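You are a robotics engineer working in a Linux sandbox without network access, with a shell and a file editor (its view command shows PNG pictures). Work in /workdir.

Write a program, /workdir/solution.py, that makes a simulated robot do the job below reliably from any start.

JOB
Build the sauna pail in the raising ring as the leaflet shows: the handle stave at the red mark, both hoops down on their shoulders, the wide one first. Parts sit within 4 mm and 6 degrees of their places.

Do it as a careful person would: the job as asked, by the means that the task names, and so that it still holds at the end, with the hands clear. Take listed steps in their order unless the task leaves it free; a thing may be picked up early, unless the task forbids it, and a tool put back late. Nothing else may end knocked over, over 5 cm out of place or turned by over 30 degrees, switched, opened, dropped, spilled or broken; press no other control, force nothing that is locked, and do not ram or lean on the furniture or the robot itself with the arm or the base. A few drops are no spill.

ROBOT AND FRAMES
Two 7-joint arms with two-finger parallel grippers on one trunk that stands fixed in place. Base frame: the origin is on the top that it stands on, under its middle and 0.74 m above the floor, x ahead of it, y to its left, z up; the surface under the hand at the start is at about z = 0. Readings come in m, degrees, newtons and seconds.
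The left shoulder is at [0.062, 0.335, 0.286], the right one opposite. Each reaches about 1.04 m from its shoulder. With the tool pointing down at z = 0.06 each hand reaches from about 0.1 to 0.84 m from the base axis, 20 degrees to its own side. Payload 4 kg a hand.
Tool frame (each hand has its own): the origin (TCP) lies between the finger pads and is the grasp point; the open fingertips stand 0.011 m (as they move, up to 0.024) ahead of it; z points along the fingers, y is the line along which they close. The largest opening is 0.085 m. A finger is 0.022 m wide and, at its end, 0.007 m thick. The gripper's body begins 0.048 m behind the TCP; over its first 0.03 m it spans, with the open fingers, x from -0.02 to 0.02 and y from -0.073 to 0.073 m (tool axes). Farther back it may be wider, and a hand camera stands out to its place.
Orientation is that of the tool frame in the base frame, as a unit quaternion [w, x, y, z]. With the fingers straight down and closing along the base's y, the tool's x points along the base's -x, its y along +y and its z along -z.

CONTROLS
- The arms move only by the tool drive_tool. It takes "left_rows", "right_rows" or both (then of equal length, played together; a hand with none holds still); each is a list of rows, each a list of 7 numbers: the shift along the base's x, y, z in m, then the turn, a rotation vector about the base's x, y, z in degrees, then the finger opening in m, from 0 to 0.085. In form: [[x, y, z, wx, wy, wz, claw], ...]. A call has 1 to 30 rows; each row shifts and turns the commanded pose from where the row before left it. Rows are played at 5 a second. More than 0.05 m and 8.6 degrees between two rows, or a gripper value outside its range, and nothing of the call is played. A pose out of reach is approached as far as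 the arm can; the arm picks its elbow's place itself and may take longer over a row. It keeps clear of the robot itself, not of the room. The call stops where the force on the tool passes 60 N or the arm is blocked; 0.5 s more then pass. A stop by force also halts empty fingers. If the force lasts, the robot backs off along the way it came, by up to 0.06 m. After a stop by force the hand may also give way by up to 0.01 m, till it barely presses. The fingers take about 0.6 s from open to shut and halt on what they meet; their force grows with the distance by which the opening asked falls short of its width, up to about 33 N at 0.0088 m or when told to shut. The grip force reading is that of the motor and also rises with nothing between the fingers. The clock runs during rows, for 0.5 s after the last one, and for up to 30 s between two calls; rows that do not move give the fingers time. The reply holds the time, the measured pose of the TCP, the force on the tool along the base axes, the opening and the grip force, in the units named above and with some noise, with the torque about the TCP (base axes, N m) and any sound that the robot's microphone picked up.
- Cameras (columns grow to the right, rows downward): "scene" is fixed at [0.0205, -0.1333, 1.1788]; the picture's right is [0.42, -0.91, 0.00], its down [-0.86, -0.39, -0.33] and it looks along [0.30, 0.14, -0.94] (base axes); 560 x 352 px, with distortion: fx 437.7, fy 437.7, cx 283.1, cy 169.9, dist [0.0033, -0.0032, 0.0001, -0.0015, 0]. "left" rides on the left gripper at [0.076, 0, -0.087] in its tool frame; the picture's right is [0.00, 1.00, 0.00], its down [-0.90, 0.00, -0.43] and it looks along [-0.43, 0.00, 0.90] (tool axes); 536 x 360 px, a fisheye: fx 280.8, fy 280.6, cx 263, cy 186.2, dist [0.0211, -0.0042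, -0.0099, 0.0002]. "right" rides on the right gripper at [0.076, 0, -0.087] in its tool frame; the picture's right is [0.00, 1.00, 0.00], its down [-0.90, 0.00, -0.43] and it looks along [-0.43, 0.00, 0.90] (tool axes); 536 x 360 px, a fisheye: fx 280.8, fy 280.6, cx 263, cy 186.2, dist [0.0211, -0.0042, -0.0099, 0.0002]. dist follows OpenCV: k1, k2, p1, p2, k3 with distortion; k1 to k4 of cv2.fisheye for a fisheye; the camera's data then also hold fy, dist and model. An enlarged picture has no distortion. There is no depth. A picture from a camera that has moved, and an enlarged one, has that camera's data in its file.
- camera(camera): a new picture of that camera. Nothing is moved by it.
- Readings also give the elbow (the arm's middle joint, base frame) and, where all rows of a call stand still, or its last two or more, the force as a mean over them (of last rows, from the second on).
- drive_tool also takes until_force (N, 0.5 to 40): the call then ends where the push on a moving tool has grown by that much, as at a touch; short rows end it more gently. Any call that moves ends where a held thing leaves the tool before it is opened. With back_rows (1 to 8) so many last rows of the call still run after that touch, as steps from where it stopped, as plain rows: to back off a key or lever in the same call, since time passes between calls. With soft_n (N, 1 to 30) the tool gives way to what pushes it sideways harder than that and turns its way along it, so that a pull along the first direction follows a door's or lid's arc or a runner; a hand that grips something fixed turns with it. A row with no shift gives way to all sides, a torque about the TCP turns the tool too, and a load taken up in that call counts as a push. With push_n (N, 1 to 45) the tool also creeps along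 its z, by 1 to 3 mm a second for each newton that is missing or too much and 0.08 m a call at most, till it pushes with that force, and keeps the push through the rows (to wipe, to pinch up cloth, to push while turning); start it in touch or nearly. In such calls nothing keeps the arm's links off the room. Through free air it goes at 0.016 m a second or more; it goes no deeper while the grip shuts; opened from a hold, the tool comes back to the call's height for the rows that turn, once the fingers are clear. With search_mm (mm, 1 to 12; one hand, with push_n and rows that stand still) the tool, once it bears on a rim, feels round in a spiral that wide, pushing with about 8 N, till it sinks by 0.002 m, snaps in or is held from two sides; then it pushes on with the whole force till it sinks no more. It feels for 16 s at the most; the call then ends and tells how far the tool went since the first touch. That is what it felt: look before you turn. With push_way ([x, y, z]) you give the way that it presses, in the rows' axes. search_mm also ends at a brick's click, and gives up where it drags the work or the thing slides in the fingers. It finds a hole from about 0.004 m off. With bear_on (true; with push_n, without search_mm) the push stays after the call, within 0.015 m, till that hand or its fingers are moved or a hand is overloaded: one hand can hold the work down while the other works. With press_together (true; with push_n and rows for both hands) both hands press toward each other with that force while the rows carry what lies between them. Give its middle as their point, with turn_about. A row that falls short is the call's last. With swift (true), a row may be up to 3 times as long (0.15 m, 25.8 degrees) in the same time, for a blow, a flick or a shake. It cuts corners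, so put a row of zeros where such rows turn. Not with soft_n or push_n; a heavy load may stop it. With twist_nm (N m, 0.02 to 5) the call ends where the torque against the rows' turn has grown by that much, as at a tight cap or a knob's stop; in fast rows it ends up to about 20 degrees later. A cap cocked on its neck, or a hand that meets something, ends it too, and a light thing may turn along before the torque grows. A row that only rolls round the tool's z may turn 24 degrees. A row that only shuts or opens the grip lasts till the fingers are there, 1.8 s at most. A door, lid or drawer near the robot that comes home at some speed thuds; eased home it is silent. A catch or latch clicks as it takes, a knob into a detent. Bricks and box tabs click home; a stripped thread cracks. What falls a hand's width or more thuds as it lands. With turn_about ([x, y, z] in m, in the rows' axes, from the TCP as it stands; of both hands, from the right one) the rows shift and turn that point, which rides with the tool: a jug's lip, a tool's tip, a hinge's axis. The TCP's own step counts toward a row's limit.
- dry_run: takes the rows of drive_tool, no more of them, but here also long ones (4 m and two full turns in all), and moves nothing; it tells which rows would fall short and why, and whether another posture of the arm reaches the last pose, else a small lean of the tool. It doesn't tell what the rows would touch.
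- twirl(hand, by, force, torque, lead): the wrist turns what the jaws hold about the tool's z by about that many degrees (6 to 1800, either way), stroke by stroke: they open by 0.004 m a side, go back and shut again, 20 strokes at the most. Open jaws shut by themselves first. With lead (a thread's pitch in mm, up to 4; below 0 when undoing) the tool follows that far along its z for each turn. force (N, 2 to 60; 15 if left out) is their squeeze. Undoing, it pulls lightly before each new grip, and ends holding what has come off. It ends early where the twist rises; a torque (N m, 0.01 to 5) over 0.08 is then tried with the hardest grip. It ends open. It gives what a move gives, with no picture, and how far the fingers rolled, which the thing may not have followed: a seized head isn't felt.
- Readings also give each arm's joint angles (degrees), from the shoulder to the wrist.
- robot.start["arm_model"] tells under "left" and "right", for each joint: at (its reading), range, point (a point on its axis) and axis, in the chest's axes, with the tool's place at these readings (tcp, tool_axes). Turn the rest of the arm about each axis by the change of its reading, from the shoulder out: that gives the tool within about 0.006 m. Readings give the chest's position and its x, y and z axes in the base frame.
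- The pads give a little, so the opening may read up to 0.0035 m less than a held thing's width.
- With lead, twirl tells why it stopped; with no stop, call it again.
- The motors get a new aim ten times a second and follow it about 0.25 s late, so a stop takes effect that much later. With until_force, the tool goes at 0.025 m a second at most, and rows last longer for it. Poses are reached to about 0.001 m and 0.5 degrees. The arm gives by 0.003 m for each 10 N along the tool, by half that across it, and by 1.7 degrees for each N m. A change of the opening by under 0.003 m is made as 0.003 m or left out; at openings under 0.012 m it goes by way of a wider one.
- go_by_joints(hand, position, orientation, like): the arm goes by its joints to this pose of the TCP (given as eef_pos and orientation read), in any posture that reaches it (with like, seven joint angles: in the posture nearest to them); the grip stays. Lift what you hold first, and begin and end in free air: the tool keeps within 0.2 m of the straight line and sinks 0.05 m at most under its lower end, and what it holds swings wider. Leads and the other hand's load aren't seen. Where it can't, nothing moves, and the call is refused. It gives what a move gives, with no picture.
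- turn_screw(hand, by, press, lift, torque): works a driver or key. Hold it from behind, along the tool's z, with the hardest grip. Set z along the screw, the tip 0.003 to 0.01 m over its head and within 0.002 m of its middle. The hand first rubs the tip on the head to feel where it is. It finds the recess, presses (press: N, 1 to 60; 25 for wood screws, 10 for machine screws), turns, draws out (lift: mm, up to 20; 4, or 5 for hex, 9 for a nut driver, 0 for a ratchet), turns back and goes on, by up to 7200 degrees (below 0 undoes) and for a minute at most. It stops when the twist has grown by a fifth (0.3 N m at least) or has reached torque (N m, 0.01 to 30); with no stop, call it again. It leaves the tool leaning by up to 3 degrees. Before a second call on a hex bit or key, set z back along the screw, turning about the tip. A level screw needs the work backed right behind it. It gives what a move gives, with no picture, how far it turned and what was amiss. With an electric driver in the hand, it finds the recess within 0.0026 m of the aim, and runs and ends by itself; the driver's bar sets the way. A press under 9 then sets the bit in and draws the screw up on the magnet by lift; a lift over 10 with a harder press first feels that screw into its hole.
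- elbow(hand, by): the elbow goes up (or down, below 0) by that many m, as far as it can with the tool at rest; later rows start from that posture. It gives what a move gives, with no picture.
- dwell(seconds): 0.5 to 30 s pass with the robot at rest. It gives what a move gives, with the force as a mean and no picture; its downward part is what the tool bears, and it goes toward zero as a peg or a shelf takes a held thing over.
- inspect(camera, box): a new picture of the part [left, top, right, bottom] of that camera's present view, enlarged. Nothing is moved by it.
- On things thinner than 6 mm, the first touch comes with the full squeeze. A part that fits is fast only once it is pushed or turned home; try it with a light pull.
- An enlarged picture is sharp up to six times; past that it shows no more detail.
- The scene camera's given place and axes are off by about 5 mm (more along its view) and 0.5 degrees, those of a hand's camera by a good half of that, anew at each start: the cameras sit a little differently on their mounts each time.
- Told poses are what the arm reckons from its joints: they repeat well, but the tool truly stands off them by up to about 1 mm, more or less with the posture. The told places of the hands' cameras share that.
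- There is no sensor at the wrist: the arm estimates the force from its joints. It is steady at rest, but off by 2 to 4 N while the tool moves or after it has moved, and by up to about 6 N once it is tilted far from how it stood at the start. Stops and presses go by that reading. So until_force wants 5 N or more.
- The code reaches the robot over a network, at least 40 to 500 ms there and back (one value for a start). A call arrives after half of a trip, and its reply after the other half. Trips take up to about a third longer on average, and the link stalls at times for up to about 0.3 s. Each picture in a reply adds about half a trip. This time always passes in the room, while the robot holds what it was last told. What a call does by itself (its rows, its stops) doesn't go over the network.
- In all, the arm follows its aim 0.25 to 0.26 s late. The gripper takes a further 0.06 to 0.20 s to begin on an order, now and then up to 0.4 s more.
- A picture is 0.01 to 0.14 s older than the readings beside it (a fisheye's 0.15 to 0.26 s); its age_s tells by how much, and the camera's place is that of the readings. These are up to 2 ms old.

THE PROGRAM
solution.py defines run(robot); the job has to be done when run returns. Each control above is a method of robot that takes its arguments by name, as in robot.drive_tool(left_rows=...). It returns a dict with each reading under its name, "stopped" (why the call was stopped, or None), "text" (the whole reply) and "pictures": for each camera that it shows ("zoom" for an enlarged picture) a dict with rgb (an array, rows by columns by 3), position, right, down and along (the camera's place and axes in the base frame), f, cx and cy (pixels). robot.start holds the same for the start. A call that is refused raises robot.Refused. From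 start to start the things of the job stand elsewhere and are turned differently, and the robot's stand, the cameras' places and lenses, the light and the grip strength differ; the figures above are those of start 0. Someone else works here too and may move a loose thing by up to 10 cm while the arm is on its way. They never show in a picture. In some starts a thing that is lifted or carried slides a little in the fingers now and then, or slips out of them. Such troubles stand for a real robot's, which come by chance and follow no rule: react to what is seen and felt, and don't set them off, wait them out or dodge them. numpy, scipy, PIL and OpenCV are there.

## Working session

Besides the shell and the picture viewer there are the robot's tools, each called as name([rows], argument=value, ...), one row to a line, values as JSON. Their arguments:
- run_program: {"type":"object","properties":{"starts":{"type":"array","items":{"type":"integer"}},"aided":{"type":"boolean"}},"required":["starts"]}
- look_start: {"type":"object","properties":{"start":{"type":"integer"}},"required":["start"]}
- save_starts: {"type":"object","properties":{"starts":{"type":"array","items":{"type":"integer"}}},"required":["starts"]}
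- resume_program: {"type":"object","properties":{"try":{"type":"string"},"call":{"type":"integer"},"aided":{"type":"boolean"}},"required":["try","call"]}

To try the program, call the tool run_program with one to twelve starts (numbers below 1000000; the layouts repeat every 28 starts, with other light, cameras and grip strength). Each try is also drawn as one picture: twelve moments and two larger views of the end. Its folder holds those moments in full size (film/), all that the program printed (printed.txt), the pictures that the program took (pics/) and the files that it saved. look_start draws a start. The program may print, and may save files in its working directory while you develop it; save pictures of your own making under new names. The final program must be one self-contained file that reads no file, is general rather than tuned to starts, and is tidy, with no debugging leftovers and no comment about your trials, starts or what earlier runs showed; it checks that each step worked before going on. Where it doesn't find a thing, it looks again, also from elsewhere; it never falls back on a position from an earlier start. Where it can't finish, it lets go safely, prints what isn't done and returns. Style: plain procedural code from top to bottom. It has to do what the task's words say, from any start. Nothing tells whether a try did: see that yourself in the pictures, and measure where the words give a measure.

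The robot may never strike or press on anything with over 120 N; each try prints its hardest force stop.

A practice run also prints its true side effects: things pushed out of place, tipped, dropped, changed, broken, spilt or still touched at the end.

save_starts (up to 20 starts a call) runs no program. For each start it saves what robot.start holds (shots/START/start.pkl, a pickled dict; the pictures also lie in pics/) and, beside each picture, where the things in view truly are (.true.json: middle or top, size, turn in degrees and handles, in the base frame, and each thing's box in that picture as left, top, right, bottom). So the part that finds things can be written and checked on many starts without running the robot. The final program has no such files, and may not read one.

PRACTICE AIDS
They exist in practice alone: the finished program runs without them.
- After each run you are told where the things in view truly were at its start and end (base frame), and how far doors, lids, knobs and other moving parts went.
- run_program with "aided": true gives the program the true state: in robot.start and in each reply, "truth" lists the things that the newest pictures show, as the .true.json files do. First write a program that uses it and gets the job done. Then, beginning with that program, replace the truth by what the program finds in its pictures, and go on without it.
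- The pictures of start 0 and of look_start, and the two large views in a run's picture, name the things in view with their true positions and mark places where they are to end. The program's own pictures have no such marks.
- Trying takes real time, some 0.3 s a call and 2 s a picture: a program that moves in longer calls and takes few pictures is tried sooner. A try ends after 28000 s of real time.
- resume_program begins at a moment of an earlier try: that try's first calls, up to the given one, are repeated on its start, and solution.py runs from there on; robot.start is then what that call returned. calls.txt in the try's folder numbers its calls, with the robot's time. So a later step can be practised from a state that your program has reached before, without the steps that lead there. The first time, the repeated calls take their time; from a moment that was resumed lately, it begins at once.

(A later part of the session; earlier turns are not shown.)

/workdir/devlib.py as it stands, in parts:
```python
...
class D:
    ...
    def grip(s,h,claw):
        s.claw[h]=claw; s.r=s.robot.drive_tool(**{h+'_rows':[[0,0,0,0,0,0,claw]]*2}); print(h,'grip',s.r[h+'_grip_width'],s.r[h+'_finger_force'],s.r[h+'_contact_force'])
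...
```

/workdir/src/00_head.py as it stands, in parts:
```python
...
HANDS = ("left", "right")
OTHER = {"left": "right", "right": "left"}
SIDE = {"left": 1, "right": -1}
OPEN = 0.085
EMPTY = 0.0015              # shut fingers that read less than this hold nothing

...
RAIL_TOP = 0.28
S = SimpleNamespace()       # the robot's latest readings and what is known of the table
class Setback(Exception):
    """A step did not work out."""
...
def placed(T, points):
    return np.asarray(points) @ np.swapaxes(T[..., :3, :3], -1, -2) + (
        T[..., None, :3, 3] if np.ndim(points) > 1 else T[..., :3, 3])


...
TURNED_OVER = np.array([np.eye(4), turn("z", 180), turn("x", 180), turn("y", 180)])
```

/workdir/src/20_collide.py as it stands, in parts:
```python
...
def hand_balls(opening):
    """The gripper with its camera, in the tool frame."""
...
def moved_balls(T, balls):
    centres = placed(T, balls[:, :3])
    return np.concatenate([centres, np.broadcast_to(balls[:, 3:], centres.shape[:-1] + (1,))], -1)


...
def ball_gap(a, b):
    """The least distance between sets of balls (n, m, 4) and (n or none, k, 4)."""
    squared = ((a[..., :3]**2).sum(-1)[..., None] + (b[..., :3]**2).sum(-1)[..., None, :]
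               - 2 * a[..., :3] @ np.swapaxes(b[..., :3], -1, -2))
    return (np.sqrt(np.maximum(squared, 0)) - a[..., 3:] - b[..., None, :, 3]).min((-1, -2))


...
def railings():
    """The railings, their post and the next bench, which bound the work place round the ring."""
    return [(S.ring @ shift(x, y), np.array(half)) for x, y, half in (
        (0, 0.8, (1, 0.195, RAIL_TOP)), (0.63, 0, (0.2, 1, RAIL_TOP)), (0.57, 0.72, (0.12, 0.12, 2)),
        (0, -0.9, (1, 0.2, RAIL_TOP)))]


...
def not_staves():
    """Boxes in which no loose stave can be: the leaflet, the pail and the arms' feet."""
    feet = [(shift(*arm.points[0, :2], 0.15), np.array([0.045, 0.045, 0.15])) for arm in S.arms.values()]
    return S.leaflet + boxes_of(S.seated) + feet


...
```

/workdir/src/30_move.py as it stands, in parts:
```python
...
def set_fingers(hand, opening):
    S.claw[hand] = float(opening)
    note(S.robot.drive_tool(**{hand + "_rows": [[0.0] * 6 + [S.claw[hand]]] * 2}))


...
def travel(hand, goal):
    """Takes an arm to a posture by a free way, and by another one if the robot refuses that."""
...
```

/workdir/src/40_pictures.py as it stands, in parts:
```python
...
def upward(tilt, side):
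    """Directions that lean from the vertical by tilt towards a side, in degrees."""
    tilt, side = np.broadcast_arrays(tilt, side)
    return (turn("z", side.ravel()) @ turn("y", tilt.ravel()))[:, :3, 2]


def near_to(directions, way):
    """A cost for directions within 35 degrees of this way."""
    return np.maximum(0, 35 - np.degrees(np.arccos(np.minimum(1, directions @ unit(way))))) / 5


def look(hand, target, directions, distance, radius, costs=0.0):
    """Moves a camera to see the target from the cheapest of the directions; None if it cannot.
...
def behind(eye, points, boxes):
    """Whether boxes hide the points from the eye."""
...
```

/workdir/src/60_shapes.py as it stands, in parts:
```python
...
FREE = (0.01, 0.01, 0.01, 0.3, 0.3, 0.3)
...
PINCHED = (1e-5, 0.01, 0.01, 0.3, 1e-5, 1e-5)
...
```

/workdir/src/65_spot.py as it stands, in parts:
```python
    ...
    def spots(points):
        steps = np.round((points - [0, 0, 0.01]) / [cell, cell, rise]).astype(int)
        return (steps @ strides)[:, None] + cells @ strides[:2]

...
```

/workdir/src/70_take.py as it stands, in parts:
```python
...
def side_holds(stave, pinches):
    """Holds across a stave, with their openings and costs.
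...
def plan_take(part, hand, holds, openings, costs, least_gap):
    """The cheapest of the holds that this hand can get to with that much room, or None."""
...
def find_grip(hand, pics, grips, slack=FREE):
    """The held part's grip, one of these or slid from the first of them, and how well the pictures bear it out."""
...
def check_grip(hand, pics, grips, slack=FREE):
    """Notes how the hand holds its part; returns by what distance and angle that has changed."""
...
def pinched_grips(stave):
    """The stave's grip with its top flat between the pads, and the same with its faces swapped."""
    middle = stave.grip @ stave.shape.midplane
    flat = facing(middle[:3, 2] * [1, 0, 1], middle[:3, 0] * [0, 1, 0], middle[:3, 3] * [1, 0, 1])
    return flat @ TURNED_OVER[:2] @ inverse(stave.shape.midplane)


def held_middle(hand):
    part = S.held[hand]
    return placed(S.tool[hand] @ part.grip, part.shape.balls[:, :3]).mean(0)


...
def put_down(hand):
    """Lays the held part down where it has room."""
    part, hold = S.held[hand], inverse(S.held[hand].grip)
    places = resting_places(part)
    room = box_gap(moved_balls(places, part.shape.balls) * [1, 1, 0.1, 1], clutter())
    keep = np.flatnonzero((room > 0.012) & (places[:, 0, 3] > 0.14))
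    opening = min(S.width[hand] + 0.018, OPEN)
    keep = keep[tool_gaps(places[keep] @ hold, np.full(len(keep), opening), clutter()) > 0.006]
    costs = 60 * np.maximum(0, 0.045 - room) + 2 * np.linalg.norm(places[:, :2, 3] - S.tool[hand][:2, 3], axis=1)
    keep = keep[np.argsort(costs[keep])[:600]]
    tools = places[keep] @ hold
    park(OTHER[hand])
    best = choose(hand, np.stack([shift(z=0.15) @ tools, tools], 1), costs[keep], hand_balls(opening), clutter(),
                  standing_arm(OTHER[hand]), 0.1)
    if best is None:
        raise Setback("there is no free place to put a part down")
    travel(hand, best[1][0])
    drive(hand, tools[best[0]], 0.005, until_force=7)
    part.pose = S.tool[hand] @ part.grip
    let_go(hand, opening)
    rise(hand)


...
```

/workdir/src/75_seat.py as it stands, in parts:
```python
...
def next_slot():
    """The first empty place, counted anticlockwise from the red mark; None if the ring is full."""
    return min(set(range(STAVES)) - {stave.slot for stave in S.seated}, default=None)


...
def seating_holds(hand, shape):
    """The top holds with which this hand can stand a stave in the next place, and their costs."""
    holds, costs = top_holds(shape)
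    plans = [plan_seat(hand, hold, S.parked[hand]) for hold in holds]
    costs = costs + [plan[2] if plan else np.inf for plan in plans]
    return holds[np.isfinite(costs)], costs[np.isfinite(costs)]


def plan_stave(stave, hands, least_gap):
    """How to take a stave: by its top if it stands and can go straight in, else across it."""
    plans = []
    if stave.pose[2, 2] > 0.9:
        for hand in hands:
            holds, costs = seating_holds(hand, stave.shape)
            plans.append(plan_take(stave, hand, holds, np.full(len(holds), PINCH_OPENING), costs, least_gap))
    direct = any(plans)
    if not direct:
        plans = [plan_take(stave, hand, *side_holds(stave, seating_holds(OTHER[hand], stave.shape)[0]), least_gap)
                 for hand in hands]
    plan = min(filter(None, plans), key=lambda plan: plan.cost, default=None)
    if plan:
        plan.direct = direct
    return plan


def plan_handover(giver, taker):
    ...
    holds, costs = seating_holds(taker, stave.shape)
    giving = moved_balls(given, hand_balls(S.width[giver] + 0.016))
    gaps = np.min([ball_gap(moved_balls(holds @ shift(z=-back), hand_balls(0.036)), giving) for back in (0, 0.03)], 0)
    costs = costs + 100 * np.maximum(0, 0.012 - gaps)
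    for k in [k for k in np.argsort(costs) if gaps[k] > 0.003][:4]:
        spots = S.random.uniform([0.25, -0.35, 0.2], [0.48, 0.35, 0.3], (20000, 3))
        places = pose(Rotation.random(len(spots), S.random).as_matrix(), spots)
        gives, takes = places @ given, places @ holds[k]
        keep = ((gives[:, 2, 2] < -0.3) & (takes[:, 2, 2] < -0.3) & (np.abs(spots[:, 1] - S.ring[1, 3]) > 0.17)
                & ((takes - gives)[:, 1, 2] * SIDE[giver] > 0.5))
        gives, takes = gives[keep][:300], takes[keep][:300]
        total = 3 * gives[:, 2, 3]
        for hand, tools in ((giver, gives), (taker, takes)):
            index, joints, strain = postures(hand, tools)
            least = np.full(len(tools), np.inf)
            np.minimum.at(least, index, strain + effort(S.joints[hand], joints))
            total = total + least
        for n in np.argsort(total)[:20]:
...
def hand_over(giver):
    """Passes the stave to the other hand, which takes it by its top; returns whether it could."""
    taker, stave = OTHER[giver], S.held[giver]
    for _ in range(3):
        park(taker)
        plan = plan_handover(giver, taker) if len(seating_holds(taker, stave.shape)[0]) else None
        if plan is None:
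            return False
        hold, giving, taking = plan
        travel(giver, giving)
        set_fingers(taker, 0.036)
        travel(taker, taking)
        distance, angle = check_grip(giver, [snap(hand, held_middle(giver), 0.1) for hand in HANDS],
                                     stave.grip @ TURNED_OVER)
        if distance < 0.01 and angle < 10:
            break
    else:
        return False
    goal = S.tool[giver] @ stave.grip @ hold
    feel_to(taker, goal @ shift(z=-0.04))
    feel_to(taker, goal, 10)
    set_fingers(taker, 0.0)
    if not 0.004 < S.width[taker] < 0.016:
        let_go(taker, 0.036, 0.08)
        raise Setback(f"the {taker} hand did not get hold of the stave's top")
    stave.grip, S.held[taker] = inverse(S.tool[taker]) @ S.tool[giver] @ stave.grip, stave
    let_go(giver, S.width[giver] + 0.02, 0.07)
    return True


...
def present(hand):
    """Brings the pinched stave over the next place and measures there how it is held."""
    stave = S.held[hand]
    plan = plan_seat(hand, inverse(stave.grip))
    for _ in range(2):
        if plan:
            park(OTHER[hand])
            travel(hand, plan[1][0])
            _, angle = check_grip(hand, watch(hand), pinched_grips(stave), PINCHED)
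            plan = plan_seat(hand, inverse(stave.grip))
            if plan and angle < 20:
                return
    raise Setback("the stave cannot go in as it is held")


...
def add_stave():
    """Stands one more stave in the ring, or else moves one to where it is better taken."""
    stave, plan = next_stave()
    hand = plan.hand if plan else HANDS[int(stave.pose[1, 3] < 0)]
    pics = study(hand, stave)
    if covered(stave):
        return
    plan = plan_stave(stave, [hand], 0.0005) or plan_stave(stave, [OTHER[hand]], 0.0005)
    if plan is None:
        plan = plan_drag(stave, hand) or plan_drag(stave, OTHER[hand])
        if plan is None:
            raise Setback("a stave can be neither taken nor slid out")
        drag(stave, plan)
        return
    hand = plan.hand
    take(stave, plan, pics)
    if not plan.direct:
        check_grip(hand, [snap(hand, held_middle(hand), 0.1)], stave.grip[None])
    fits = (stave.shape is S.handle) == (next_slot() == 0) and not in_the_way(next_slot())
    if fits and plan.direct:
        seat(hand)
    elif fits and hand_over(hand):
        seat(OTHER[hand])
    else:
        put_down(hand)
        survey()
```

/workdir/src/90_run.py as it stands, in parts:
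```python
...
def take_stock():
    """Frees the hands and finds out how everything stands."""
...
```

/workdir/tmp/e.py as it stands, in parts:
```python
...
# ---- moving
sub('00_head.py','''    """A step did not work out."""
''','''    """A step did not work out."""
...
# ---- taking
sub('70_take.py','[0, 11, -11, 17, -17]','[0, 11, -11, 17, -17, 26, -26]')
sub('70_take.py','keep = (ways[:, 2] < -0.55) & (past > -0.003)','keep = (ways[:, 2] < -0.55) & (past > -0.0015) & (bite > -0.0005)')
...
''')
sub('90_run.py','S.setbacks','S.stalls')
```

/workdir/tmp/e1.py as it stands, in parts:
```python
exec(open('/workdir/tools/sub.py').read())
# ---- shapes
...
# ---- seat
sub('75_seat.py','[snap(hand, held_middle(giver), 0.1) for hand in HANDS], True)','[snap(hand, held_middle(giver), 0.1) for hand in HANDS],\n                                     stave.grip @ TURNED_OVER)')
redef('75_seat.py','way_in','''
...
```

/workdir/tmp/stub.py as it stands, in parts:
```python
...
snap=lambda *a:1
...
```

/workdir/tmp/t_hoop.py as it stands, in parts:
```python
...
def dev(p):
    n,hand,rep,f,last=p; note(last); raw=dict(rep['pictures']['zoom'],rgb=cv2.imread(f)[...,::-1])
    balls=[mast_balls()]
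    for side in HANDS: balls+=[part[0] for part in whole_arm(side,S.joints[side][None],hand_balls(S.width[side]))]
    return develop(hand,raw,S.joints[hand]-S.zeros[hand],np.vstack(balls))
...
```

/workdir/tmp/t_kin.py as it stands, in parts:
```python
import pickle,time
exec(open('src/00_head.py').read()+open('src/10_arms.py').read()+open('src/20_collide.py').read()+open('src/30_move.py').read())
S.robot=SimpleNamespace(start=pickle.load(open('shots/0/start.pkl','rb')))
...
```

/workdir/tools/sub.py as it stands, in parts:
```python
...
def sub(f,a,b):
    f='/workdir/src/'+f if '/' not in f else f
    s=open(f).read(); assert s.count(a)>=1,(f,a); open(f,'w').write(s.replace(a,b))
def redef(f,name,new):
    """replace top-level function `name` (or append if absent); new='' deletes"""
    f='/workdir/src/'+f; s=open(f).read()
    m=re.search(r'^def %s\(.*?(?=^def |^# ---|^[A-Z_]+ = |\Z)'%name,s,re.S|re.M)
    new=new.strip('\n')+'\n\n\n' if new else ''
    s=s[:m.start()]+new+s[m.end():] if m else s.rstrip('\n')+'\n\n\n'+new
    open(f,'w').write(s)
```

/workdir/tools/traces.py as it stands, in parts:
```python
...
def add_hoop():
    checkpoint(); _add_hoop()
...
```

```bash
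cd /workdir && cat src/80_hoops* src/90_run*; cat tools/dev.py tools/traces.py tools/mk.sh tools/sub.py
```

```text
# ---------------------------------------------------------------- putting the hoops on

def wall_holds(shape):
    """Holds that pinch a hoop's wall from above."""
    radius, _, half_height = shape.corners.max(0)
    angle, flip = combinations(np.arange(0, 360, 15), [90, -90])
    return (turn("z", angle) @ shift(radius - 0.0013, 0, half_height - 0.007) @ turn("x", 180) @ turn("z", flip)
            @ shift(z=-finger_reach(0.002)))


def take_hoop(hoop):
    """Measures a hoop from close by and lifts it by its wall; returns the hand that holds it."""
    hand = HANDS[int(hoop.pose[1, 3] < 0)]
    park(OTHER[hand])
    hiders = not_staves() + boxes_of(S.loose)
    pics = close_views(hand, hoop.pose[:3, 3], placed(hoop.pose, hoop.shape.balls[:, :3]), hiders)
    hoop.pose, share = fit(pics, hoop.shape, [hoop.pose], hiders)
    log("hoop share", share)
    if share < 0.3:
        raise Setback("a hoop is not where it was seen")
    holds = wall_holds(hoop.shape)
    for hand in (hand, OTHER[hand]):
        plan = plan_take(hoop, hand, holds, np.full(len(holds), PINCH_OPENING), np.zeros(len(holds)), 0.002)
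        if plan:
            take(hoop, plan, pics)
            check_grip(hand, [snap(hand, held_middle(hand), 0.1)], hoop.grip[None])
            return hand
    raise Setback("a hoop cannot be taken as it lies")


def way_over(hoop, angles):
    """Tool poses (n, 4, 4, 4) that put the hoop on, with the hand at these angles from the red mark.

    The hoop comes down tilted, hooks its far side behind the staves, and then sinks its near side."""
    radius, _, half_height = hoop.shape.corners.max(0)
    hold = inverse(hoop.grip)
    hold = shift(-radius, 0, half_height) @ turn("z", -np.degrees(np.arctan2(hold[1, 3], hold[0, 3]))) @ hold
    bare = placed(hold, [0, 0, finger_reach(0.002)])[2]
    near_side = shift(radius + np.array([-0.002, -0.003, 0.0012, 0.0012]), 0,
                      PAIL_TOP + np.array([0.1, 0.005, 0.002, 0.0005 - bare]))
    return S.ring @ turn("z", angles)[:, None] @ near_side @ turn("y", [-6, -6, -6, -3]) @ hold


def slip_over(hand):
    """Lowers the held hoop over the handle and the staves' tops, and lets it slide down them."""
    hoop, angles = S.held[hand], np.arange(0.0, 360.0, 15.0)
    tools = way_over(hoop, angles)
    handle = boxes_of([stave for stave in S.seated if stave.slot == 0])
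    gaps = tool_gaps(tools[:, -1], np.full(len(tools), PINCH_OPENING), handle + S.leaflet)
    park(OTHER[hand])
    best = choose(hand, tools, 100 * np.maximum(0, 0.04 - gaps), hand_balls(PINCH_OPENING), clutter(),
                  standing_arm(OTHER[hand]), 0.1)
    if best is None:
        raise Setback("the hand finds no way to lower the hoop")
    travel(hand, best[1][0])
    for _ in range(3):
        check_grip(hand, watch(hand), hoop.grip[None])
        tools = way_over(hoop, angles[best[:1],])[0]
        any(drive(hand, goal, 0.005, until_force=7) for goal in tools)
        if S.tool[hand][2, 3] < tools[-1, 2, 3] + 0.003:
            break
        feel_to(hand, shift(z=tools[0, 2, 3] - S.tool[hand][2, 3]) @ S.tool[hand])
    else:
        raise Setback("the hoop does not go over the staves")
    let_go(hand, 0.016)
    rise(hand)


def rim(hoop, poses, side):
    """Points along the hoop's lower (-1) or upper (1) rim."""
    radius, _, half_height = hoop.shape.corners.max(0)
    return placed(poses, circle(radius, side * half_height, 36))


def find_on_pail(hoop, shoulder):
    """How the hoop hangs on the pail: where a copper-red band shows against the pale staves."""
    radius, _, half_height = hoop.shape.corners.max(0)
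    lift, tilt, side = combinations(np.arange(-0.0015, 0.09, 0.0015), [0, 1, 2, 4, 7, 10, 13, 16, 20], np.arange(0, 360, 20))
    poses = S.ring @ turn("z", side) @ shift(z=shoulder + half_height + lift) @ turn("y", tilt)
    heights = rim(hoop, poses, -1)[..., 2]
    poses = poses[(heights.min(1) > shoulder - 0.002) & (heights.max(1) < PAIL_TOP + 0.006)]
    scores = 0.0
    for pic in pail_views(55):
        red = np.log((pic.rgb[..., 0] + 0.02) / (pic.rgb[..., 1] + 0.02))
        red = np.clip((red - np.median(red)) / 0.3, 0, 1)
        points = placed(poses, circle(radius, 0, 36))
        front = (unit(points - poses[:, None, :3, 3]) * unit(pic.eye[:3, 3] - points)).sum(-1) > 0.25
        shown = front & in_view(pic, points)
        for z, weight in ((-half_height - 0.002, -1), (0.002 - half_height, 1), (half_height - 0.001, 1), (half_height + 0.004, -1)):
            colours = sample(red, project(pic, placed(poses, circle(radius, z, 36))))
            scores = scores + weight * (colours * shown).sum(1) / (4 * shown.sum(1) + 4)
    log("band score", "%.2f" % scores.max())
    if scores.max() < 0.4:
        raise Setback("the next hoop is neither on the table nor on the pail")
    return poses[scores.argmax()]


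def press_hoop(hoop):
    """Presses the highest side of a hoop that has stuck on the staves down with shut fingers."""
    top = rim(hoop, hoop.pose, 1)
    point, tilt = (k.astype(int) for k in combinations(np.argsort(-top[:, 2])[:7], [12, 20, 30]))
    outward = np.degrees(np.arctan2(*(top[point] - S.ring[:3, 3]).T[1::-1]))
    touch = (shift(*top[point].T) @ turn("z", outward) @ turn("y", tilt) @ turn("x", 180)
             @ shift(0.0095, 0, -finger_reach(0)))
    sequences = shift(z=[0.15, 0.01]) @ touch[:, None]
    gaps = box_gap(moved_balls(sequences[:, 1], hand_balls(0)[hand_balls(0)[:, 3] > 0.01]), clutter(hoop))
    costs = tilt / 20 + 300 * (top[:, 2].max() - top[point, 2]) + 1000 * np.maximum(0, 0.004 - gaps)
    plans = [(choose(hand, sequences, costs, hand_balls(0), clutter(), parked_arm(OTHER[hand]), 0.1), hand) for hand in HANDS]
    best, hand = min(plans, key=lambda plan: plan[0][2] if plan[0] else np.inf)
    if best is None:
        raise Setback("no hand gets to the hoop to press it down")
    park(OTHER[hand])
    travel(hand, best[1][0])
    set_fingers(hand, 0.0)
    feel_to(hand, sequences[best[0], 1])
    down = unit([np.cos(np.radians(outward[best[0]])), np.sin(np.radians(outward[best[0]])), -20])
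    drive(hand, shift(*0.03 * down) @ S.tool[hand], 0.003, until_force=12)
    feel_to(hand, sequences[best[0], 0], 25)


def add_hoop():
    """Puts the next hoop on, and helps it down if it hangs on the staves' tops or sticks below them."""
    hoop, shoulder = S.hoops[S.hoops_on], GROOVE_FLOOR + SHOULDERS[S.hoops_on]
    if hoop.pose is not None:
        if S.hoops_on == 0:
            check_pail()
        slip_over(take_hoop(hoop))
    for _ in range(4):
        hoop.pose = find_on_pail(hoop, shoulder)
        highest = rim(hoop, hoop.pose, -1)[:, 2].max()
        if highest < shoulder + 0.003:
            S.hoops_on += 1
            return
        if highest > PAIL_TOP - 0.004:
            slip_over(take_hoop(hoop))
        else:
            press_hoop(hoop)
    raise Setback("a hoop does not go down onto its shoulder")
# ---------------------------------------------------------------- the job

def begin(robot):
    S.robot, S.random = robot, np.random.default_rng(0)
    S.arms = {hand: arm_model(hand) for hand in HANDS}
    S.zeros = {hand: np.zeros(7) for hand in HANDS}
    S.mount_error = {hand: np.eye(4) for hand in HANDS}
    S.claw, S.held = dict.fromkeys(HANDS, OPEN), dict.fromkeys(HANDS)
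    S.tool, S.joints, S.width, S.mount, S.parked, S.racks = {}, {}, {}, {}, {}, {}
    note(robot.start)
    for hand in HANDS:
        tool = pose(np.transpose(robot.start["arm_model"][hand]["tool_axes"]), robot.start[hand + "_eef_pos"])
        S.mount[hand] = inverse(tool) @ camera_pose(robot.start["pictures"][hand])
    S.plain, S.handle = stave_shape(False), stave_shape(True)
    S.hoops = [SimpleNamespace(shape=hoop_shape(*size), pose=None) for size in ((0.0772, 0.022), (0.0721, 0.014))]
    S.loose, S.seated, S.leaflet, S.ring_pics = [], [], [], []
    S.hoops_on = S.surveys = S.stalls = 0
    S.stock_taken = False


def free_hands():
    """Gets both hands up and empty, laying down what they hold."""
    for hand in HANDS:
        if S.held[hand] is not None:
            set_fingers(hand, 0.0)
        if S.width[hand] < EMPTY:
            S.held[hand] = None
        if S.held[hand] is None and S.width[hand] < 0.02:
            set_fingers(hand, PINCH_OPENING)
        rise(hand)
    for hand in HANDS:
        if S.held[hand] is not None:
            put_down(hand)


def take_stock():
    """Frees the hands and finds out how everything stands."""
    free_hands()
    if not S.ring_pics:
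        find_ring()
    if S.seated and not S.hoops_on and next_slot() is not None:
        check_pail()
    survey()


def build():
    """Works on until the pail is built, or until too many steps in a row have failed."""
    for _ in range(120):
        if S.hoops_on == 2 or S.stalls == 8:
            break
        done = len(S.seated) + S.hoops_on
        try:
            if not S.stock_taken:
                take_stock()
                S.stock_taken = True
            if next_slot() is None:
                add_hoop()
            else:
                add_stave()
        except (Setback, S.robot.Refused) as setback:
            print("Setback:", setback)
            S.stalls, S.stock_taken = S.stalls + 1, False
        if len(S.seated) + S.hoops_on > done:
            S.stalls = 0


def withdraw():
    """Lets go of whatever is still held, low over the table, and takes the arms out of the way."""
    for step in (free_hands, lambda: park("left"), lambda: park("right")):
        try:
            step()
        except (Setback, S.robot.Refused) as setback:
            print("Setback:", setback)
    for hand in HANDS:
        if S.held[hand] is not None:
            drive(hand, shift(z=-S.tool[hand][2, 3]) @ S.tool[hand], 0.005, until_force=7)
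            set_fingers(hand, OPEN)
            S.held[hand] = None
            rise(hand)


def run(robot):
    begin(robot)
    build()
    withdraw()
    missing = [f"{STAVES - len(S.seated)} of the staves"] * (len(S.seated) < STAVES)
    missing += ["the wide hoop", "the narrow hoop"][S.hoops_on:]
    print("Not in place: " + ", ".join(missing) if missing else "The pail is built.")


# ================================================================ development wrapper
import pickle, os, traceback, copy
D = SimpleNamespace(calls=[], n=0, depth=0, out=None, truth={}, offline=False, start=None)
RESUME = None
np.set_printoptions(precision=4, suppress=True, linewidth=200)

def log(*a):
    line = "[%4d %6.1f] " % (D.n, getattr(S, "reply", {}).get("clock", 0)) + "  " * D.depth + " ".join(str(x) for x in a)
    D.out.write(line + "\n"); D.out.flush()

def slim(reply):
    r = dict(reply)
    if r.get("pictures"):
        r["pictures"] = {k: {a: b for a, b in v.items() if a != "rgb"} for k, v in r["pictures"].items()}
    return r

class Spy:
    def __init__(self, robot, start):
        self.robot, self.start, self.Refused = robot, start, robot.Refused
    def __getattr__(self, name):
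        def call(**kw):
            if S.reply["clock"] > CLOCK: log("CLOCK CAP"); raise Enough()
            try:
                reply = getattr(self.robot, name)(**kw)
            except self.Refused as e:
                D.n += 1; D.calls.append((name, kw, str(e))); log("REFUSED", name, e); raise
            D.n += 1
            D.calls.append((name, kw, slim(reply)))
            if reply.get("truth"): D.truth = reply["truth"]
            if name == "drive_tool":
                for h in HANDS:
                    if h + "_rows" in kw:
                        s = np.array(kw[h + "_rows"])
                        log("drive", h[0], (s[:, :3].sum(0) * 1000).round(1), s[:, 3:6].sum(0).round(1), "claw", s[-1, 6], {k: v for k, v in kw.items() if "rows" not in k or k == "back_rows"} or "",
                            "F", reply[h + "_contact_force"], "w", reply[h + "_grip_width"], reply["stopped"] or "")
            elif reply.get("stopped"): log(name, "STOPPED", reply["stopped"])
            text = reply.get("text", "")
            for word in ("thud", "click", "crack", "sound", "heard"):
                if word in text: log("SOUND", [l for l in text.split("\n") if word in l]); break
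            return reply
        return call

def true_off(T, shape):
    if not D.truth: return ""
    c = placed(T, [0, 0, 0.036 if shape is S.handle else 0])
    t = min(D.truth, key=lambda t: np.linalg.norm(t["centre"] - c))
    return "truth %s %s tilt %s (mine %.0f)" % (t["name"], ((t["centre"] - c) * 1000).round(0), t.get("tilt"), np.degrees(np.arccos(T[2, 2])))

def brief(x):
    if isinstance(x, SimpleNamespace):
        if hasattr(x, "rgb"): return "pic"
        if hasattr(x, "shape") and getattr(x, "pose", None) is not None:
            return "<%s %s z%.2f>" % ("handle" if x.shape is S.handle else "stave" if x.shape is S.plain else "part", x.pose[:3, 3].round(3), x.pose[2, 2])
        if hasattr(x, "hold"): return "<plan %s open %.3f cost %.1f %s>" % (x.hand, x.opening, x.cost, "direct" if getattr(x, "direct", 0) else "")
        return "ns"
    if isinstance(x, (list, tuple)): return "[" + ",".join(brief(y) for y in x[:4]) + "]"
    if isinstance(x, np.ndarray): return "array" if x.size > 7 else str(x)
    if isinstance(x, (float, np.floating)): return "%.4f" % x
    return str(x)[:40]

def traced(name, after=None, quiet=False):
    inner = globals().get(name)
    if inner is None: return
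    def outer(*a, **k):
        if not quiet: log(name, *map(brief, a))
        D.depth += 1; t0 = time.process_time()
        try:
            r = inner(*a, **k)
        except Setback as e:
            if not getattr(e, "told", 0): e.told = 1; log("!!SETBACK in", name, e)
            raise
        finally:
            D.depth -= 1
        if after: log(name, "->", after(r, *a), "(%.1fs)" % (time.process_time() - t0))
        return r
    globals()[name] = outer

def checkpoint():
    if not D.offline:
        state = {k: v for k, v in vars(S).items() if k not in ("robot", "ring_pics")}
        pickle.dump((state, D.start), open("ck_%d.pkl" % D.n, "wb")); pickle.dump(D.calls, open("calls.pkl", "wb"))
    log("CHECKPOINT seated", len(S.seated), "hoops", S.hoops_on)

def world(*a):
    return "\n" + "\n".join("      %s %.2f %s" % (brief(p), getattr(p, "share", 0), true_off(p.pose, p.shape)) for p in S.loose + S.hoops[S.hoops_on:] + list(S.racks.values()) if p.pose is not None)

exec(open("/workdir/tools/traces.py").read()) if os.path.exists("/workdir/tools/traces.py") else print("no traces")
_run = run

def run(robot):
    D.out = open(os.devnull if D.offline else "log.txt", "w") if D.out is None else D.out
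    D.truth = robot.start.get("truth")
    try:
        if RESUME:
            state, D.start = pickle.load(open(RESUME, "rb")); vars(S).update(state)
            D.n = int(RESUME.split("_")[-1][:-4]); S.robot = Spy(robot, D.start); D.calls.append(("resume", RESUME, slim(robot.start)))
            note(robot.start); resumed()
        else:
            D.start = slim(robot.start); D.start["pictures"] = {k: dict(v, rgb=np.zeros(v["rgb"].shape[:2] + (0,))) for k, v in robot.start["pictures"].items()}
            D.calls.append(("start", None, D.start)); _run(Spy(robot, robot.start))
    except Enough:
        pass
    except Exception:
        log(traceback.format_exc()); print(traceback.format_exc()[-600:])
        if D.offline: raise
    finally:
        if not D.offline: pickle.dump(D.calls, open("calls.pkl", "wb"))
    print("seated", len(S.seated), "hoops", S.hoops_on, "setbacks", S.setbacks, "clock", S.reply["clock"], "calls", D.n)
LIMIT = 12
CLOCK = 3300
class Enough(BaseException): pass
for _n in "take drag take_hoop slip_over hand_over seat put_down free_hands find_ring press_hoop check_pail".split(): traced(_n)
traced("survey", world)
traced("calibrate", lambda r, *a: "%.2f mm %s" % (r * 1000, S.ring[:2, 3]))
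traced("study", lambda r, hand, s: brief(s) + " %.2f " % s.share + true_off(s.pose, s.shape))
traced("next_stave", lambda r: brief(r), True)
traced("plan_handover", lambda r, *a: r is not None, True)
traced("fit", lambda r, pics, shape, *a: "%.2f %s" % (r[1], true_off(r[0], shape)), True) if 0 else None
traced("check_grip", lambda r, hand, *a: "%.1f mm %.1f deg " % (r[0] * 1000, r[1]) + true_off(S.tool[hand] @ S.held[hand].grip, S.held[hand].shape))
traced("stands", lambda r, s, *a: "%s %s" % (r, true_off(s.pose, s.shape)))
traced("snap", lambda r, hand, *a: hand, True)
_add_stave = add_stave
def add_stave():
    checkpoint()
    if len(S.seated) >= LIMIT: raise Enough()
    _add_stave()
def resumed():
    S.ring_pics = [0]; S.stock_taken = True; S.setbacks = 0; upgrade(); build(); withdraw()
def upgrade():
    for shape, handle in ((S.plain, False), (S.handle, True)): vars(shape).update(vars(stave_shape(handle)))
_add_hoop = add_hoop
def add_hoop():
    checkpoint(); _add_hoop()
traced("find_on_pail", lambda r, hoop, *a: "z %.4f tilt %.0f " % (r[2, 3], np.degrees(np.arccos(r[2, 2]))) + str([(t["name"], t["centre"], t.get("tilt")) for t in D.truth or [] if "hoop" in t["name"]]))
#!/bin/bash
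# mk.sh [dev [resume-checkpoint]] : builds solution.py
cd /workdir
python3 - "$@" <<'PY'
import glob,sys
src="\n\n\n".join(open(f).read().strip("\n") for f in sorted(glob.glob('src/*.py')))+"\n"
if len(sys.argv)>1:
    dev=open('tools/dev.py').read()
    line=[l for l in dev.split("\n") if l.startswith('exec(open("/workdir/tools/traces.py")')][0]
    dev=dev.replace(line,open('tools/traces.py').read())
    if len(sys.argv)>2: dev=dev.replace("RESUME = None","RESUME = %r"%("/workdir/"+sys.argv[2]))
    src+=dev
open('solution.py','w').write(src); compile(src,'s','exec'); print(len(src.split("\n")),"lines")
PY
import re
def sub(f,a,b):
    f='/workdir/src/'+f if '/' not in f else f
    s=open(f).read(); assert s.count(a)>=1,(f,a); open(f,'w').write(s.replace(a,b))
def redef(f,name,new):
    """replace top-level function `name` (or append if absent); new='' deletes"""
    f='/workdir/src/'+f; s=open(f).read()
    m=re.search(r'^def %s\(.*?(?=^def |^# ---|^[A-Z_]+ = |\Z)'%name,s,re.S|re.M)
    new=new.strip('\n')+'\n\n\n' if new else ''
    s=s[:m.start()]+new+s[m.end():] if m else s.rstrip('\n')+'\n\n\n'+new
    open(f,'w').write(s)
```

```bash
cd /workdir && cat > tmp/ed1.py <<'EOF'
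exec(open('/workdir/tools/sub.py').read())
sub('20_collide.py', "(0, -0.9, (1, 0.2, RAIL_TOP))", "(0, -0.97, (1, 0.2, RAIL_TOP))")
redef('75_seat.py', 'watch', '''
def watch(hand, grips, slack=FREE):
    """Pictures of the held part: face on from the other hand, till one is clear, and from its own."""
    if S.width[hand] < EMPTY:
        raise Setback(f"a part has slipped out of the {hand} hand")
    points = held_points(hand)
    target, directions = points.mean(0), upward([[40], [52], [64]], np.arange(0.0, 360.0, 20.0))
    eyes, body = target + 0.3 * directions, moved_balls(S.tool[hand], hand_balls(S.width[hand]))
    sight = np.insert(np.linspace(target + 0.04 * directions, eyes, 12, axis=1), 3, 0.0, axis=2)
    costs = 3 * (1 - np.abs(directions @ S.tool[hand][:3, 1])) + 100 * np.maximum(0, 0.015 - ball_gap(sight, body))
    costs += [1.5 * behind(eye, 3 * points - 2 * eye, not_staves()).mean() for eye in eyes]
    pics = []
    for _ in range(3):
        pic = look(OTHER[hand], target, directions, 0.3, 0.13, costs)
        if pic is None:
            break
        pics.append(pic)
        if find_grip(hand, [pic], grips, slack)[1] > 0.45:
            break
        costs += near_to(directions, pic.eye[:3, 3] - target)
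    return pics + [snap(hand, target, 0.1)]
''')
redef('70_take.py', 'held_middle', '''
def held_points(hand):
    part = S.held[hand]
    return placed(S.tool[hand] @ part.grip, part.shape.balls[:, :3])
''')
sub('75_seat.py', '''        travel(giver, giving)
        set_fingers(taker, 0.036)
        travel(taker, taking)
        distance, angle = check_grip(giver, [snap(hand, held_middle(giver), 0.1) for hand in HANDS],
                                     stave.grip @ TURNED_OVER)
''', '''        travel(giver, giving)
        set_fingers(taker, 0.036)
        grips = stave.grip @ TURNED_OVER
        pics = watch(giver, grips)[:-1] if S.width[giver] < 0.025 else []
        travel(taker, taking)
        pics += [snap(hand, held_points(giver).mean(0), 0.1) for hand in HANDS]
        distance, angle = check_grip(giver, pics, grips)
''')
sub('75_seat.py', '''            _, angle = check_grip(hand, watch(hand), pinched_grips(stave), PINCHED)
''', '''            grips = pinched_grips(stave)
            _, angle = check_grip(hand, watch(hand, grips, PINCHED), grips, PINCHED)
''')
sub('75_seat.py', '''    if not plan.direct:
        check_grip(hand, [snap(hand, held_middle(hand), 0.1)], stave.grip[None])
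''', '')
sub('75_seat.py', '''    if not direct:
        plans = [plan_take(stave, hand, *side_holds(stave, seating_holds(OTHER[hand], stave.shape)[0]), least_gap)
                 for hand in hands]
''', '''    if not direct:
        for hand in hands:
            pinches = seating_holds(OTHER[hand], stave.shape)[0]
            holds, openings, costs = side_holds(stave, pinches)
            plans.append(plan_take(stave, hand, holds, openings, costs + 8 * (len(pinches) == 0), least_gap))
''')
sub('75_seat.py', '''        keep = ((gives[:, 2, 2] < -0.3) & (takes[:, 2, 2] < -0.3) & (np.abs(spots[:, 1] - S.ring[1, 3]) > 0.17)
''', '''        aside = np.abs(spots[:, 1] - S.ring[1, 3])
        keep = ((gives[:, 2, 2] < -0.3) & (takes[:, 2, 2] < -0.3) & (aside > 0.17) & (aside < 0.4)
''')
sub('70_take.py', '''    costs = 60 * np.maximum(0, 0.045 - room) + 2 * np.linalg.norm(places[:, :2, 3] - S.tool[hand][:2, 3], axis=1)
''', '''    costs = (60 * np.maximum(0, 0.045 - room) + 3 * np.maximum(0, SIDE[hand] * places[:, 1, 3])
             + 2 * np.linalg.norm(places[:, :2, 3] - S.tool[hand][:2, 3], axis=1))
''')
redef('90_run.py', 'build', '''
def build():
    """Works on until the pail is built, or until too many rounds in a row have brought it no further."""
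    best = 0
    while S.hoops_on < 2 and S.stalls < PATIENCE:
        try:
            if not S.stock_taken:
                take_stock()
                S.stock_taken = True
            if next_slot() is None:
                add_hoop()
            else:
                add_stave()
        except (Setback, S.robot.Refused) as setback:
            print("Setback:", setback)
            S.stock_taken = False
        done = len(S.seated) + S.hoops_on
        best, S.stalls = max(best, done), 0 if done > best else S.stalls + 1
''')
sub('00_head.py', "EMPTY = 0.0015 ", "PATIENCE = 16               # rounds in a row that may pass without one more part in place\nEMPTY = 0.0015 ")
sub('/workdir/tools/dev.py', 'S.setbacks', 'S.stalls')
sub('/workdir/tools/traces.py', 'S.setbacks', 'S.stalls')
EOF
python3 tmp/ed1.py; grep -n "held_middle\|setbacks" src/* tools/* tmp/*.py | head -20; cat tools/grab.py tmp/t_hoop.py tmp/stub.py; ls runs
```

```text
src/80_hoops.py:26:            check_grip(hand, [snap(hand, held_middle(hand), 0.1)], hoop.grip[None])
tools/dev.py:110:    print("seated", len(S.seated), "hoops", S.hoops_on, "setbacks", S.stalls, "clock", S.reply["clock"], "calls", D.n)
tmp/e.py:206:sub('70_take.py','S.setbacks','S.stalls')
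tmp/e.py:235:sub('90_run.py','S.setbacks','S.stalls')
tmp/e1.py:54:sub('70_take.py','0.05 + 0.1 * min(S.setbacks, 5)','0.03 + 0.15 * max(S.setbacks - 1, 0)')
tmp/e1.py:145:sub('75_seat.py','[snap(hand, held_middle(giver), 0.1) for hand in HANDS], True)','[snap(hand, held_middle(giver), 0.1) for hand in HANDS],\n                                     stave.grip @ TURNED_OVER)')
tmp/e1.py:230:    check_grip(hand, [snap(hand, held_middle(hand), 0.1)])
tmp/e1.py:232:        check_grip(hand, [snap(hand, held_middle(hand), 0.1)], stave.grip[None])
tmp/ed1.py:25:redef('70_take.py', 'held_middle', '''
tmp/ed1.py:33:        distance, angle = check_grip(giver, [snap(hand, held_middle(giver), 0.1) for hand in HANDS],
tmp/ed1.py:48:        check_grip(hand, [snap(hand, held_middle(hand), 0.1)], stave.grip[None])
tmp/ed1.py:87:sub('/workdir/tools/dev.py', 'S.setbacks', 'S.stalls')
tmp/ed1.py:88:sub('/workdir/tools/traces.py', 'S.setbacks', 'S.stalls')
tmp/stub.py:19:def st(r,n): state(r,n); S.robot=Stub(S.robot.start); S.setbacks=0
# grab(run, call, fn): replays own code up to function fn at that call; returns its args (state is left in S)
exec(open('/workdir/tmp/r1.py').read().split("def patch")[0])
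def grab(r,call,fn):
    g=globals(); box=[]
    def patch():
        D.out=open('/dev/null','w'); old=g[fn]
        def f(*a,**k):
            if D.n>=call: box.append(a); g[fn]=old; raise Done('')
            return old(*a,**k)
        g[fn]=f
    g['patch']=patch
    cks=[int(f.split('_')[-1][:-4]) for f in glob.glob(f'runs/{r}/ck_*.pkl')]
    c=max([c for c in cks if c<call or (c==call and fn in('next_stave','add_stave'))],default=None)
    import io,contextlib
    with contextlib.redirect_stdout(io.StringIO()): replay('runs/'+r,c,True)
    return box[0]
def newcode():
    keep=S
    for f in sorted(glob.glob('src/*.py')): exec(compile(open(f).read().replace('S = SimpleNamespace() ','S = S '),f,'exec'),globals())
exec(open('tools/offline.py').read())
def runpics(r):
    C=pickle.load(open(f'runs/{r}/calls.pkl','rb')); files=sorted(glob.glob(f'runs/{r}/pics/*_zoom.png'),key=lambda f:int(f.split('/')[-1].split('_')[0]))
    old=int(r[:3])<10; n=0; out=[]; k=0; last=C[0][2]
    for name,kw,rep in C[1:]:
        if isinstance(rep,str): n+=not old; continue
        n+=1
        if name=='inspect': out.append((n,kw['camera'],rep,files[k],last)); k+=1
        else: last=rep
    return out
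def state(r,n):
    cks=sorted(int(f.split('_')[-1][:-4]) for f in glob.glob(f'runs/{r}/ck_*.pkl'))
    st,start=pickle.load(open(f'runs/{r}/ck_{max(c for c in cks if c<=n)}.pkl','rb')); vars(S).update(st); S.robot=SimpleNamespace(start=start)
    for shape, handle in ((S.plain, False), (S.handle, True)): vars(shape).update(vars(stave_shape(handle)))
def dev(p):
    n,hand,rep,f,last=p; note(last); raw=dict(rep['pictures']['zoom'],rgb=cv2.imread(f)[...,::-1])
    balls=[mast_balls()]
    for side in HANDS: balls+=[part[0] for part in whole_arm(side,S.joints[side][None],hand_balls(S.width[side]))]
    return develop(hand,raw,S.joints[hand]-S.zeros[hand],np.vstack(balls))
if __name__=='__main__' and sys.argv[0].endswith('t_hoop.py'):
  log=print
  for r in ('009_start0','009_start9'):
    P=runpics(r); state(r,P[-1][0]); pics=[dev(p) for p in P[-2:]]
    for use in (pics[:1],):
      pail_views=lambda t:use*2
      for k in (0,1):
        t0=time.time()
        try: T=find_on_pail(S.hoops[k],GROOVE_FLOOR+SHOULDERS[k]); print(r,k,T[2,3],np.degrees(np.arccos(T[2,2])),rim(S.hoops[k],T,-1)[:,2].max(),time.time()-t0)
        except Setback as e: print(e)
    P=[p for p in P if p[0]>0]; pics=[dev(p) for p in P[-9:-7]]
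exec(open('tmp/t_hoop.py').read())
class Stub:
    class Refused(Exception): pass
    def __init__(s,start): s.start=start
    def drive_tool(s,**kw):
        for h in HANDS:
            if h+'_rows' in kw:
                r=np.array(kw[h+'_rows']); assert np.abs(r[:,:3]).max()<0.05 and np.abs(r[:,3:6]).max()<8.6 and len(r)<=30
                t=r.sum(0); G=S.tool[h].copy(); G[:3,:3]=Rotation.from_rotvec(np.radians(t[3:6])).as_matrix()@G[:3,:3]; G[:3,3]+=t[:3]
                j,ok=settle(h,S.joints[h][None],G[None]); S.joints[h]=j[0]; S.tool[h]=G; S.width[h]=max(r[-1,6],s.thick)
                print('  drive',h,(t[:3]*1000).round(1),t[3:6].round(1),r[-1,6],ok[0],'rel',(G[:3,3]-S.ring[:3,3]).round(4), '' if S.held[h] is None else (G@S.held[h].grip)[:3,3]-S.ring[:3,3])
    def go_by_joints(s,hand,like,**k):
        S.joints[hand]=np.array(like)+S.zeros[hand]; S.tool[hand]=tool_poses(hand,S.joints[hand][None])[0]
note=lambda r:None
snap=lambda *a:1
close_views=lambda *a:[]
fit=lambda pics,shape,g,*a,**k:(g[0],0.9)
align=lambda pics,shape,g,*a,**k:(g,0.9)
def st(r,n): state(r,n); S.robot=Stub(S.robot.start); S.setbacks=0
if sys.argv[0].endswith('stub.py'):
    st('009_start0',576); S.robot.thick=0.0035
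    hoop=S.hoops[1]; seq=[S.ring@shift(0,0.002,0.119)@turn('x',-13),S.ring@shift(0,0,0.11)@turn('x',4),S.ring@shift(0,0,0.103)]
    find_on_pail=lambda *a:seq.pop(0)
    add_hoop(); print(S.hoops_on)
    S.hoops_on=0; S.hoops[0].pose=S.ring@shift(z=0.06)@turn('y',-4); press_hoop(S.hoops[0])
    st('009_start0',275); S.robot.thick=0.0097; s=S.loose[0]; p=plan_stave(s,HANDS,0.001); take(s,p,[]); t0=time.time(); put_down(p.hand); print(s.pose,time.time()-t0)
    S.leaflet and check_pail(); S.loose.pop(0); add_stave()
002_start1
003_start0
004_start0
005_start0
006_start0
007_start1
007_start10
007_start12
007_start13
007_start2
007_start4
007_start5
007_start7
007_start9
008_start0
008_start9
009_start0
009_start2
009_start5
009_start9
010_start28
010_start29
010_start30
010_start31
010_start32
010_start33
010_start34
010_start35
010_start36
010_start38
010_start40
010_start41
```

```bash
cd /workdir && cat > tmp/ed2.py <<'EOF'
exec(open('/workdir/tools/sub.py').read())
redef('90_run.py', 'build', '''
def build():
    """Works on until the pail is built, or until too many rounds in a row have brought it no further."""
    for _ in range(100):
        if S.hoops_on == 2 or S.stalls == PATIENCE:
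            break
        done = len(S.seated) + S.hoops_on
        try:
            if not S.stock_taken:
                take_stock()
                S.stock_taken = True
            if next_slot() is None:
                add_hoop()
            else:
                add_stave()
        except (Setback, S.robot.Refused) as setback:
            print("Setback:", setback)
            S.stock_taken = False
        S.stalls = 0 if len(S.seated) + S.hoops_on > done else S.stalls + 1
''')
EOF
python3 tmp/ed2.py; for r in runs/010_*; do echo "== $r"; grep -n "SETBACK\|SOUND\|take_hoop\|find_on_pail ->\|press_hoop" $r/log.txt | cut -c1-210 | awk '/take_hoop/{f=1} f' | head -14; done; cat tmp/v.py
```

```text
== runs/010_start28
555:[ 456 1236.9] take_hoop <part [0.517 0.269 0.011] z1.00>
587:[ 486 1333.5] find_on_pail -> z 0.0530 tilt 1 [('wide hoop', [0.32, -0.061, 0.053], 0), ('narrow hoop', [0.563, -0.423, 0.007], 0)] (0.3s)
589:[ 486 1333.5] take_hoop <part [ 0.562 -0.425  0.007] z1.00>
622:[ 517 1431.4] find_on_pail -> z 0.1030 tilt 1 [('wide hoop', [0.32, -0.061, 0.053], 0), ('narrow hoop', [0.32, -0.061, 0.103], 0)] (0.2s)
== runs/010_start29
== runs/010_start30
== runs/010_start31
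== runs/010_start32
637:[ 506 1447.2] take_hoop <part [0.484 0.441 0.011] z1.00>
658:[ 524 1503.7]     !!SETBACK in check_grip the left hand does not hold its part as it should
715:[ 552 1602.4] take_hoop <part [ 0.163 -0.011  0.011] z1.00>
747:[ 582 1688.1] find_on_pail -> z 0.0530 tilt 1 [('wide hoop', [0.32, 0.141, 0.053], 0), ('narrow hoop', [0.53, -0.24, 0.007], 0)] (0.3s)
749:[ 582 1688.1] take_hoop <part [ 0.531 -0.24   0.007] z1.00>
781:[ 612 1767.6] find_on_pail -> z 0.1030 tilt 1 [('wide hoop', [0.32, 0.141, 0.053], 0), ('narrow hoop', [0.32, 0.139, 0.103], 0)] (0.2s)
== runs/010_start33
1221:[ 973 3186.3] take_hoop <part [0.452 0.22  0.011] z1.00>
1254:[1004 3295.9] find_on_pail -> z 0.0530 tilt 1 [('wide hoop', [0.27, -0.11, 0.053], 0), ('narrow hoop', [0.438, -0.418, 0.007], 0)] (0.3s)
1256:[1004 3295.9] take_hoop <part [ 0.439 -0.418  0.007] z1.00>
1288:[1035 3394.0] find_on_pail -> z 0.1030 tilt 1 [('wide hoop', [0.27, -0.11, 0.053], 0), ('narrow hoop', [0.271, -0.109, 0.103], 0)] (0.2s)
== runs/010_start34
769:[ 601 2085.6] take_hoop <part [0.537 0.154 0.011] z1.00>
801:[ 631 2201.4] find_on_pail -> z 0.0530 tilt 1 [('wide hoop', [0.32, -0.161, 0.053], 0), ('narrow hoop', [0.517, -0.491, 0.007], 0)] (0.3s)
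803:[ 631 2201.4] take_hoop <part [ 0.517 -0.492  0.007] z1.00>
835:[ 661 2305.0] find_on_pail -> z 0.1030 tilt 1 [('wide hoop', [0.32, -0.16, 0.053], 0), ('narrow hoop', [0.32, -0.16, 0.103], 0)] (0.2s)
== runs/010_start35
687:[ 548 1569.3] take_hoop <part [0.55  0.313 0.011] z1.00>
720:[ 579 1668.1] find_on_pail -> z 0.0530 tilt 1 [('wide hoop', [0.32, -0.061, 0.053], 0), ('narrow hoop', [0.518, -0.392, 0.007], 0)] (0.3s)
722:[ 579 1668.1] take_hoop <part [ 0.517 -0.393  0.007] z1.00>
740:[ 592 1696.1]   SOUND ['heard: thud']
741:[ 592 1698.5]   !!SETBACK in slip_over the right arm was stopped: stopped (right hand): the held thing left the tool; the commanded pose is now the measured one
761:[ 615 1796.1]   !!SETBACK in find_on_pail the next hoop is neither on the table nor on the pail
778:[ 635 1902.1]   !!SETBACK in find_on_pail the next hoop is neither on the table nor on the pail
795:[ 655 2005.8]   !!SETBACK in find_on_pail the next hoop is neither on the table nor on the pail
812:[ 675 2114.6]   !!SETBACK in find_on_pail the next hoop is neither on the table nor on the pail
829:[ 695 2218.3]   !!SETBACK in find_on_pail the next hoop is neither on the table nor on the pail
846:[ 715 2326.0]   !!SETBACK in find_on_pail the next hoop is neither on the table nor on the pail
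863:[ 735 2430.5]   !!SETBACK in find_on_pail the next hoop is neither on the table nor on the pail
== runs/010_start36
== runs/010_start38
737:[ 571 1579.5] take_hoop <part [0.509 0.362 0.011] z1.00>
769:[ 602 1672.2] find_on_pail -> z 0.0530 tilt 1 [('wide hoop', [0.32, 0.04, 0.053], 0), ('narrow hoop', [0.495, -0.344, 0.007], 0)] (0.3s)
771:[ 602 1672.2] take_hoop <part [ 0.493 -0.345  0.007] z1.00>
789:[ 615 1701.3]   SOUND ['heard: thud']
790:[ 615 1703.8]   !!SETBACK in slip_over the right arm was stopped: stopped (right hand): the held thing left the tool; the commanded pose is now the measured one
807:[ 632 1748.2] take_hoop <part [ 0.585 -0.354  0.007] z1.00>
836:[ 655 1806.7]     !!SETBACK in check_grip the right hand does not hold its part as it should
856:[ 679 1881.1] take_hoop <part [0.17  0.205 0.007] z1.00>
888:[ 712 1990.4] find_on_pail -> z 0.1030 tilt 0 [('wide hoop', [0.319, 0.041, 0.053], 0), ('narrow hoop', [0.32, 0.04, 0.103], 0)] (0.2s)
== runs/010_start40
625:[ 514 1589.5] take_hoop <part [0.528 0.463 0.011] z1.00>
657:[ 545 1710.5] find_on_pail -> z 0.0530 tilt 1 [('wide hoop', [0.321, 0.14, 0.053], 0), ('narrow hoop', [0.517, -0.185, 0.007], 0)] (0.3s)
659:[ 545 1710.5] take_hoop <part [ 0.518 -0.185  0.007] z1.00>
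691:[ 575 1804.1] find_on_pail -> z 0.1030 tilt 1 [('wide hoop', [0.32, 0.14, 0.053], 0), ('narrow hoop', [0.32, 0.139, 0.103], 0)] (0.2s)
== runs/010_start41
exec(open('tmp/t_hoop.py').read())
r=sys.argv[1]; a,b=int(sys.argv[2]),int(sys.argv[3])
P=[p for p in runpics(r) if a<=p[0]<=b]; print([p[0] for p in P])
ims=[]
for p in P:
    im=cv2.imread(p[3])[...,::-1].copy(); im=cv2.resize(im,(450,450*im.shape[0]//im.shape[1])); cv2.putText(im,'%d %s'%(p[0],p[1][0]),(5,20),0,0.7,(0,255,255),2); ims.append(im)
grid(ims,int(sys.argv[4]) if len(sys.argv)>4 else 4)
```

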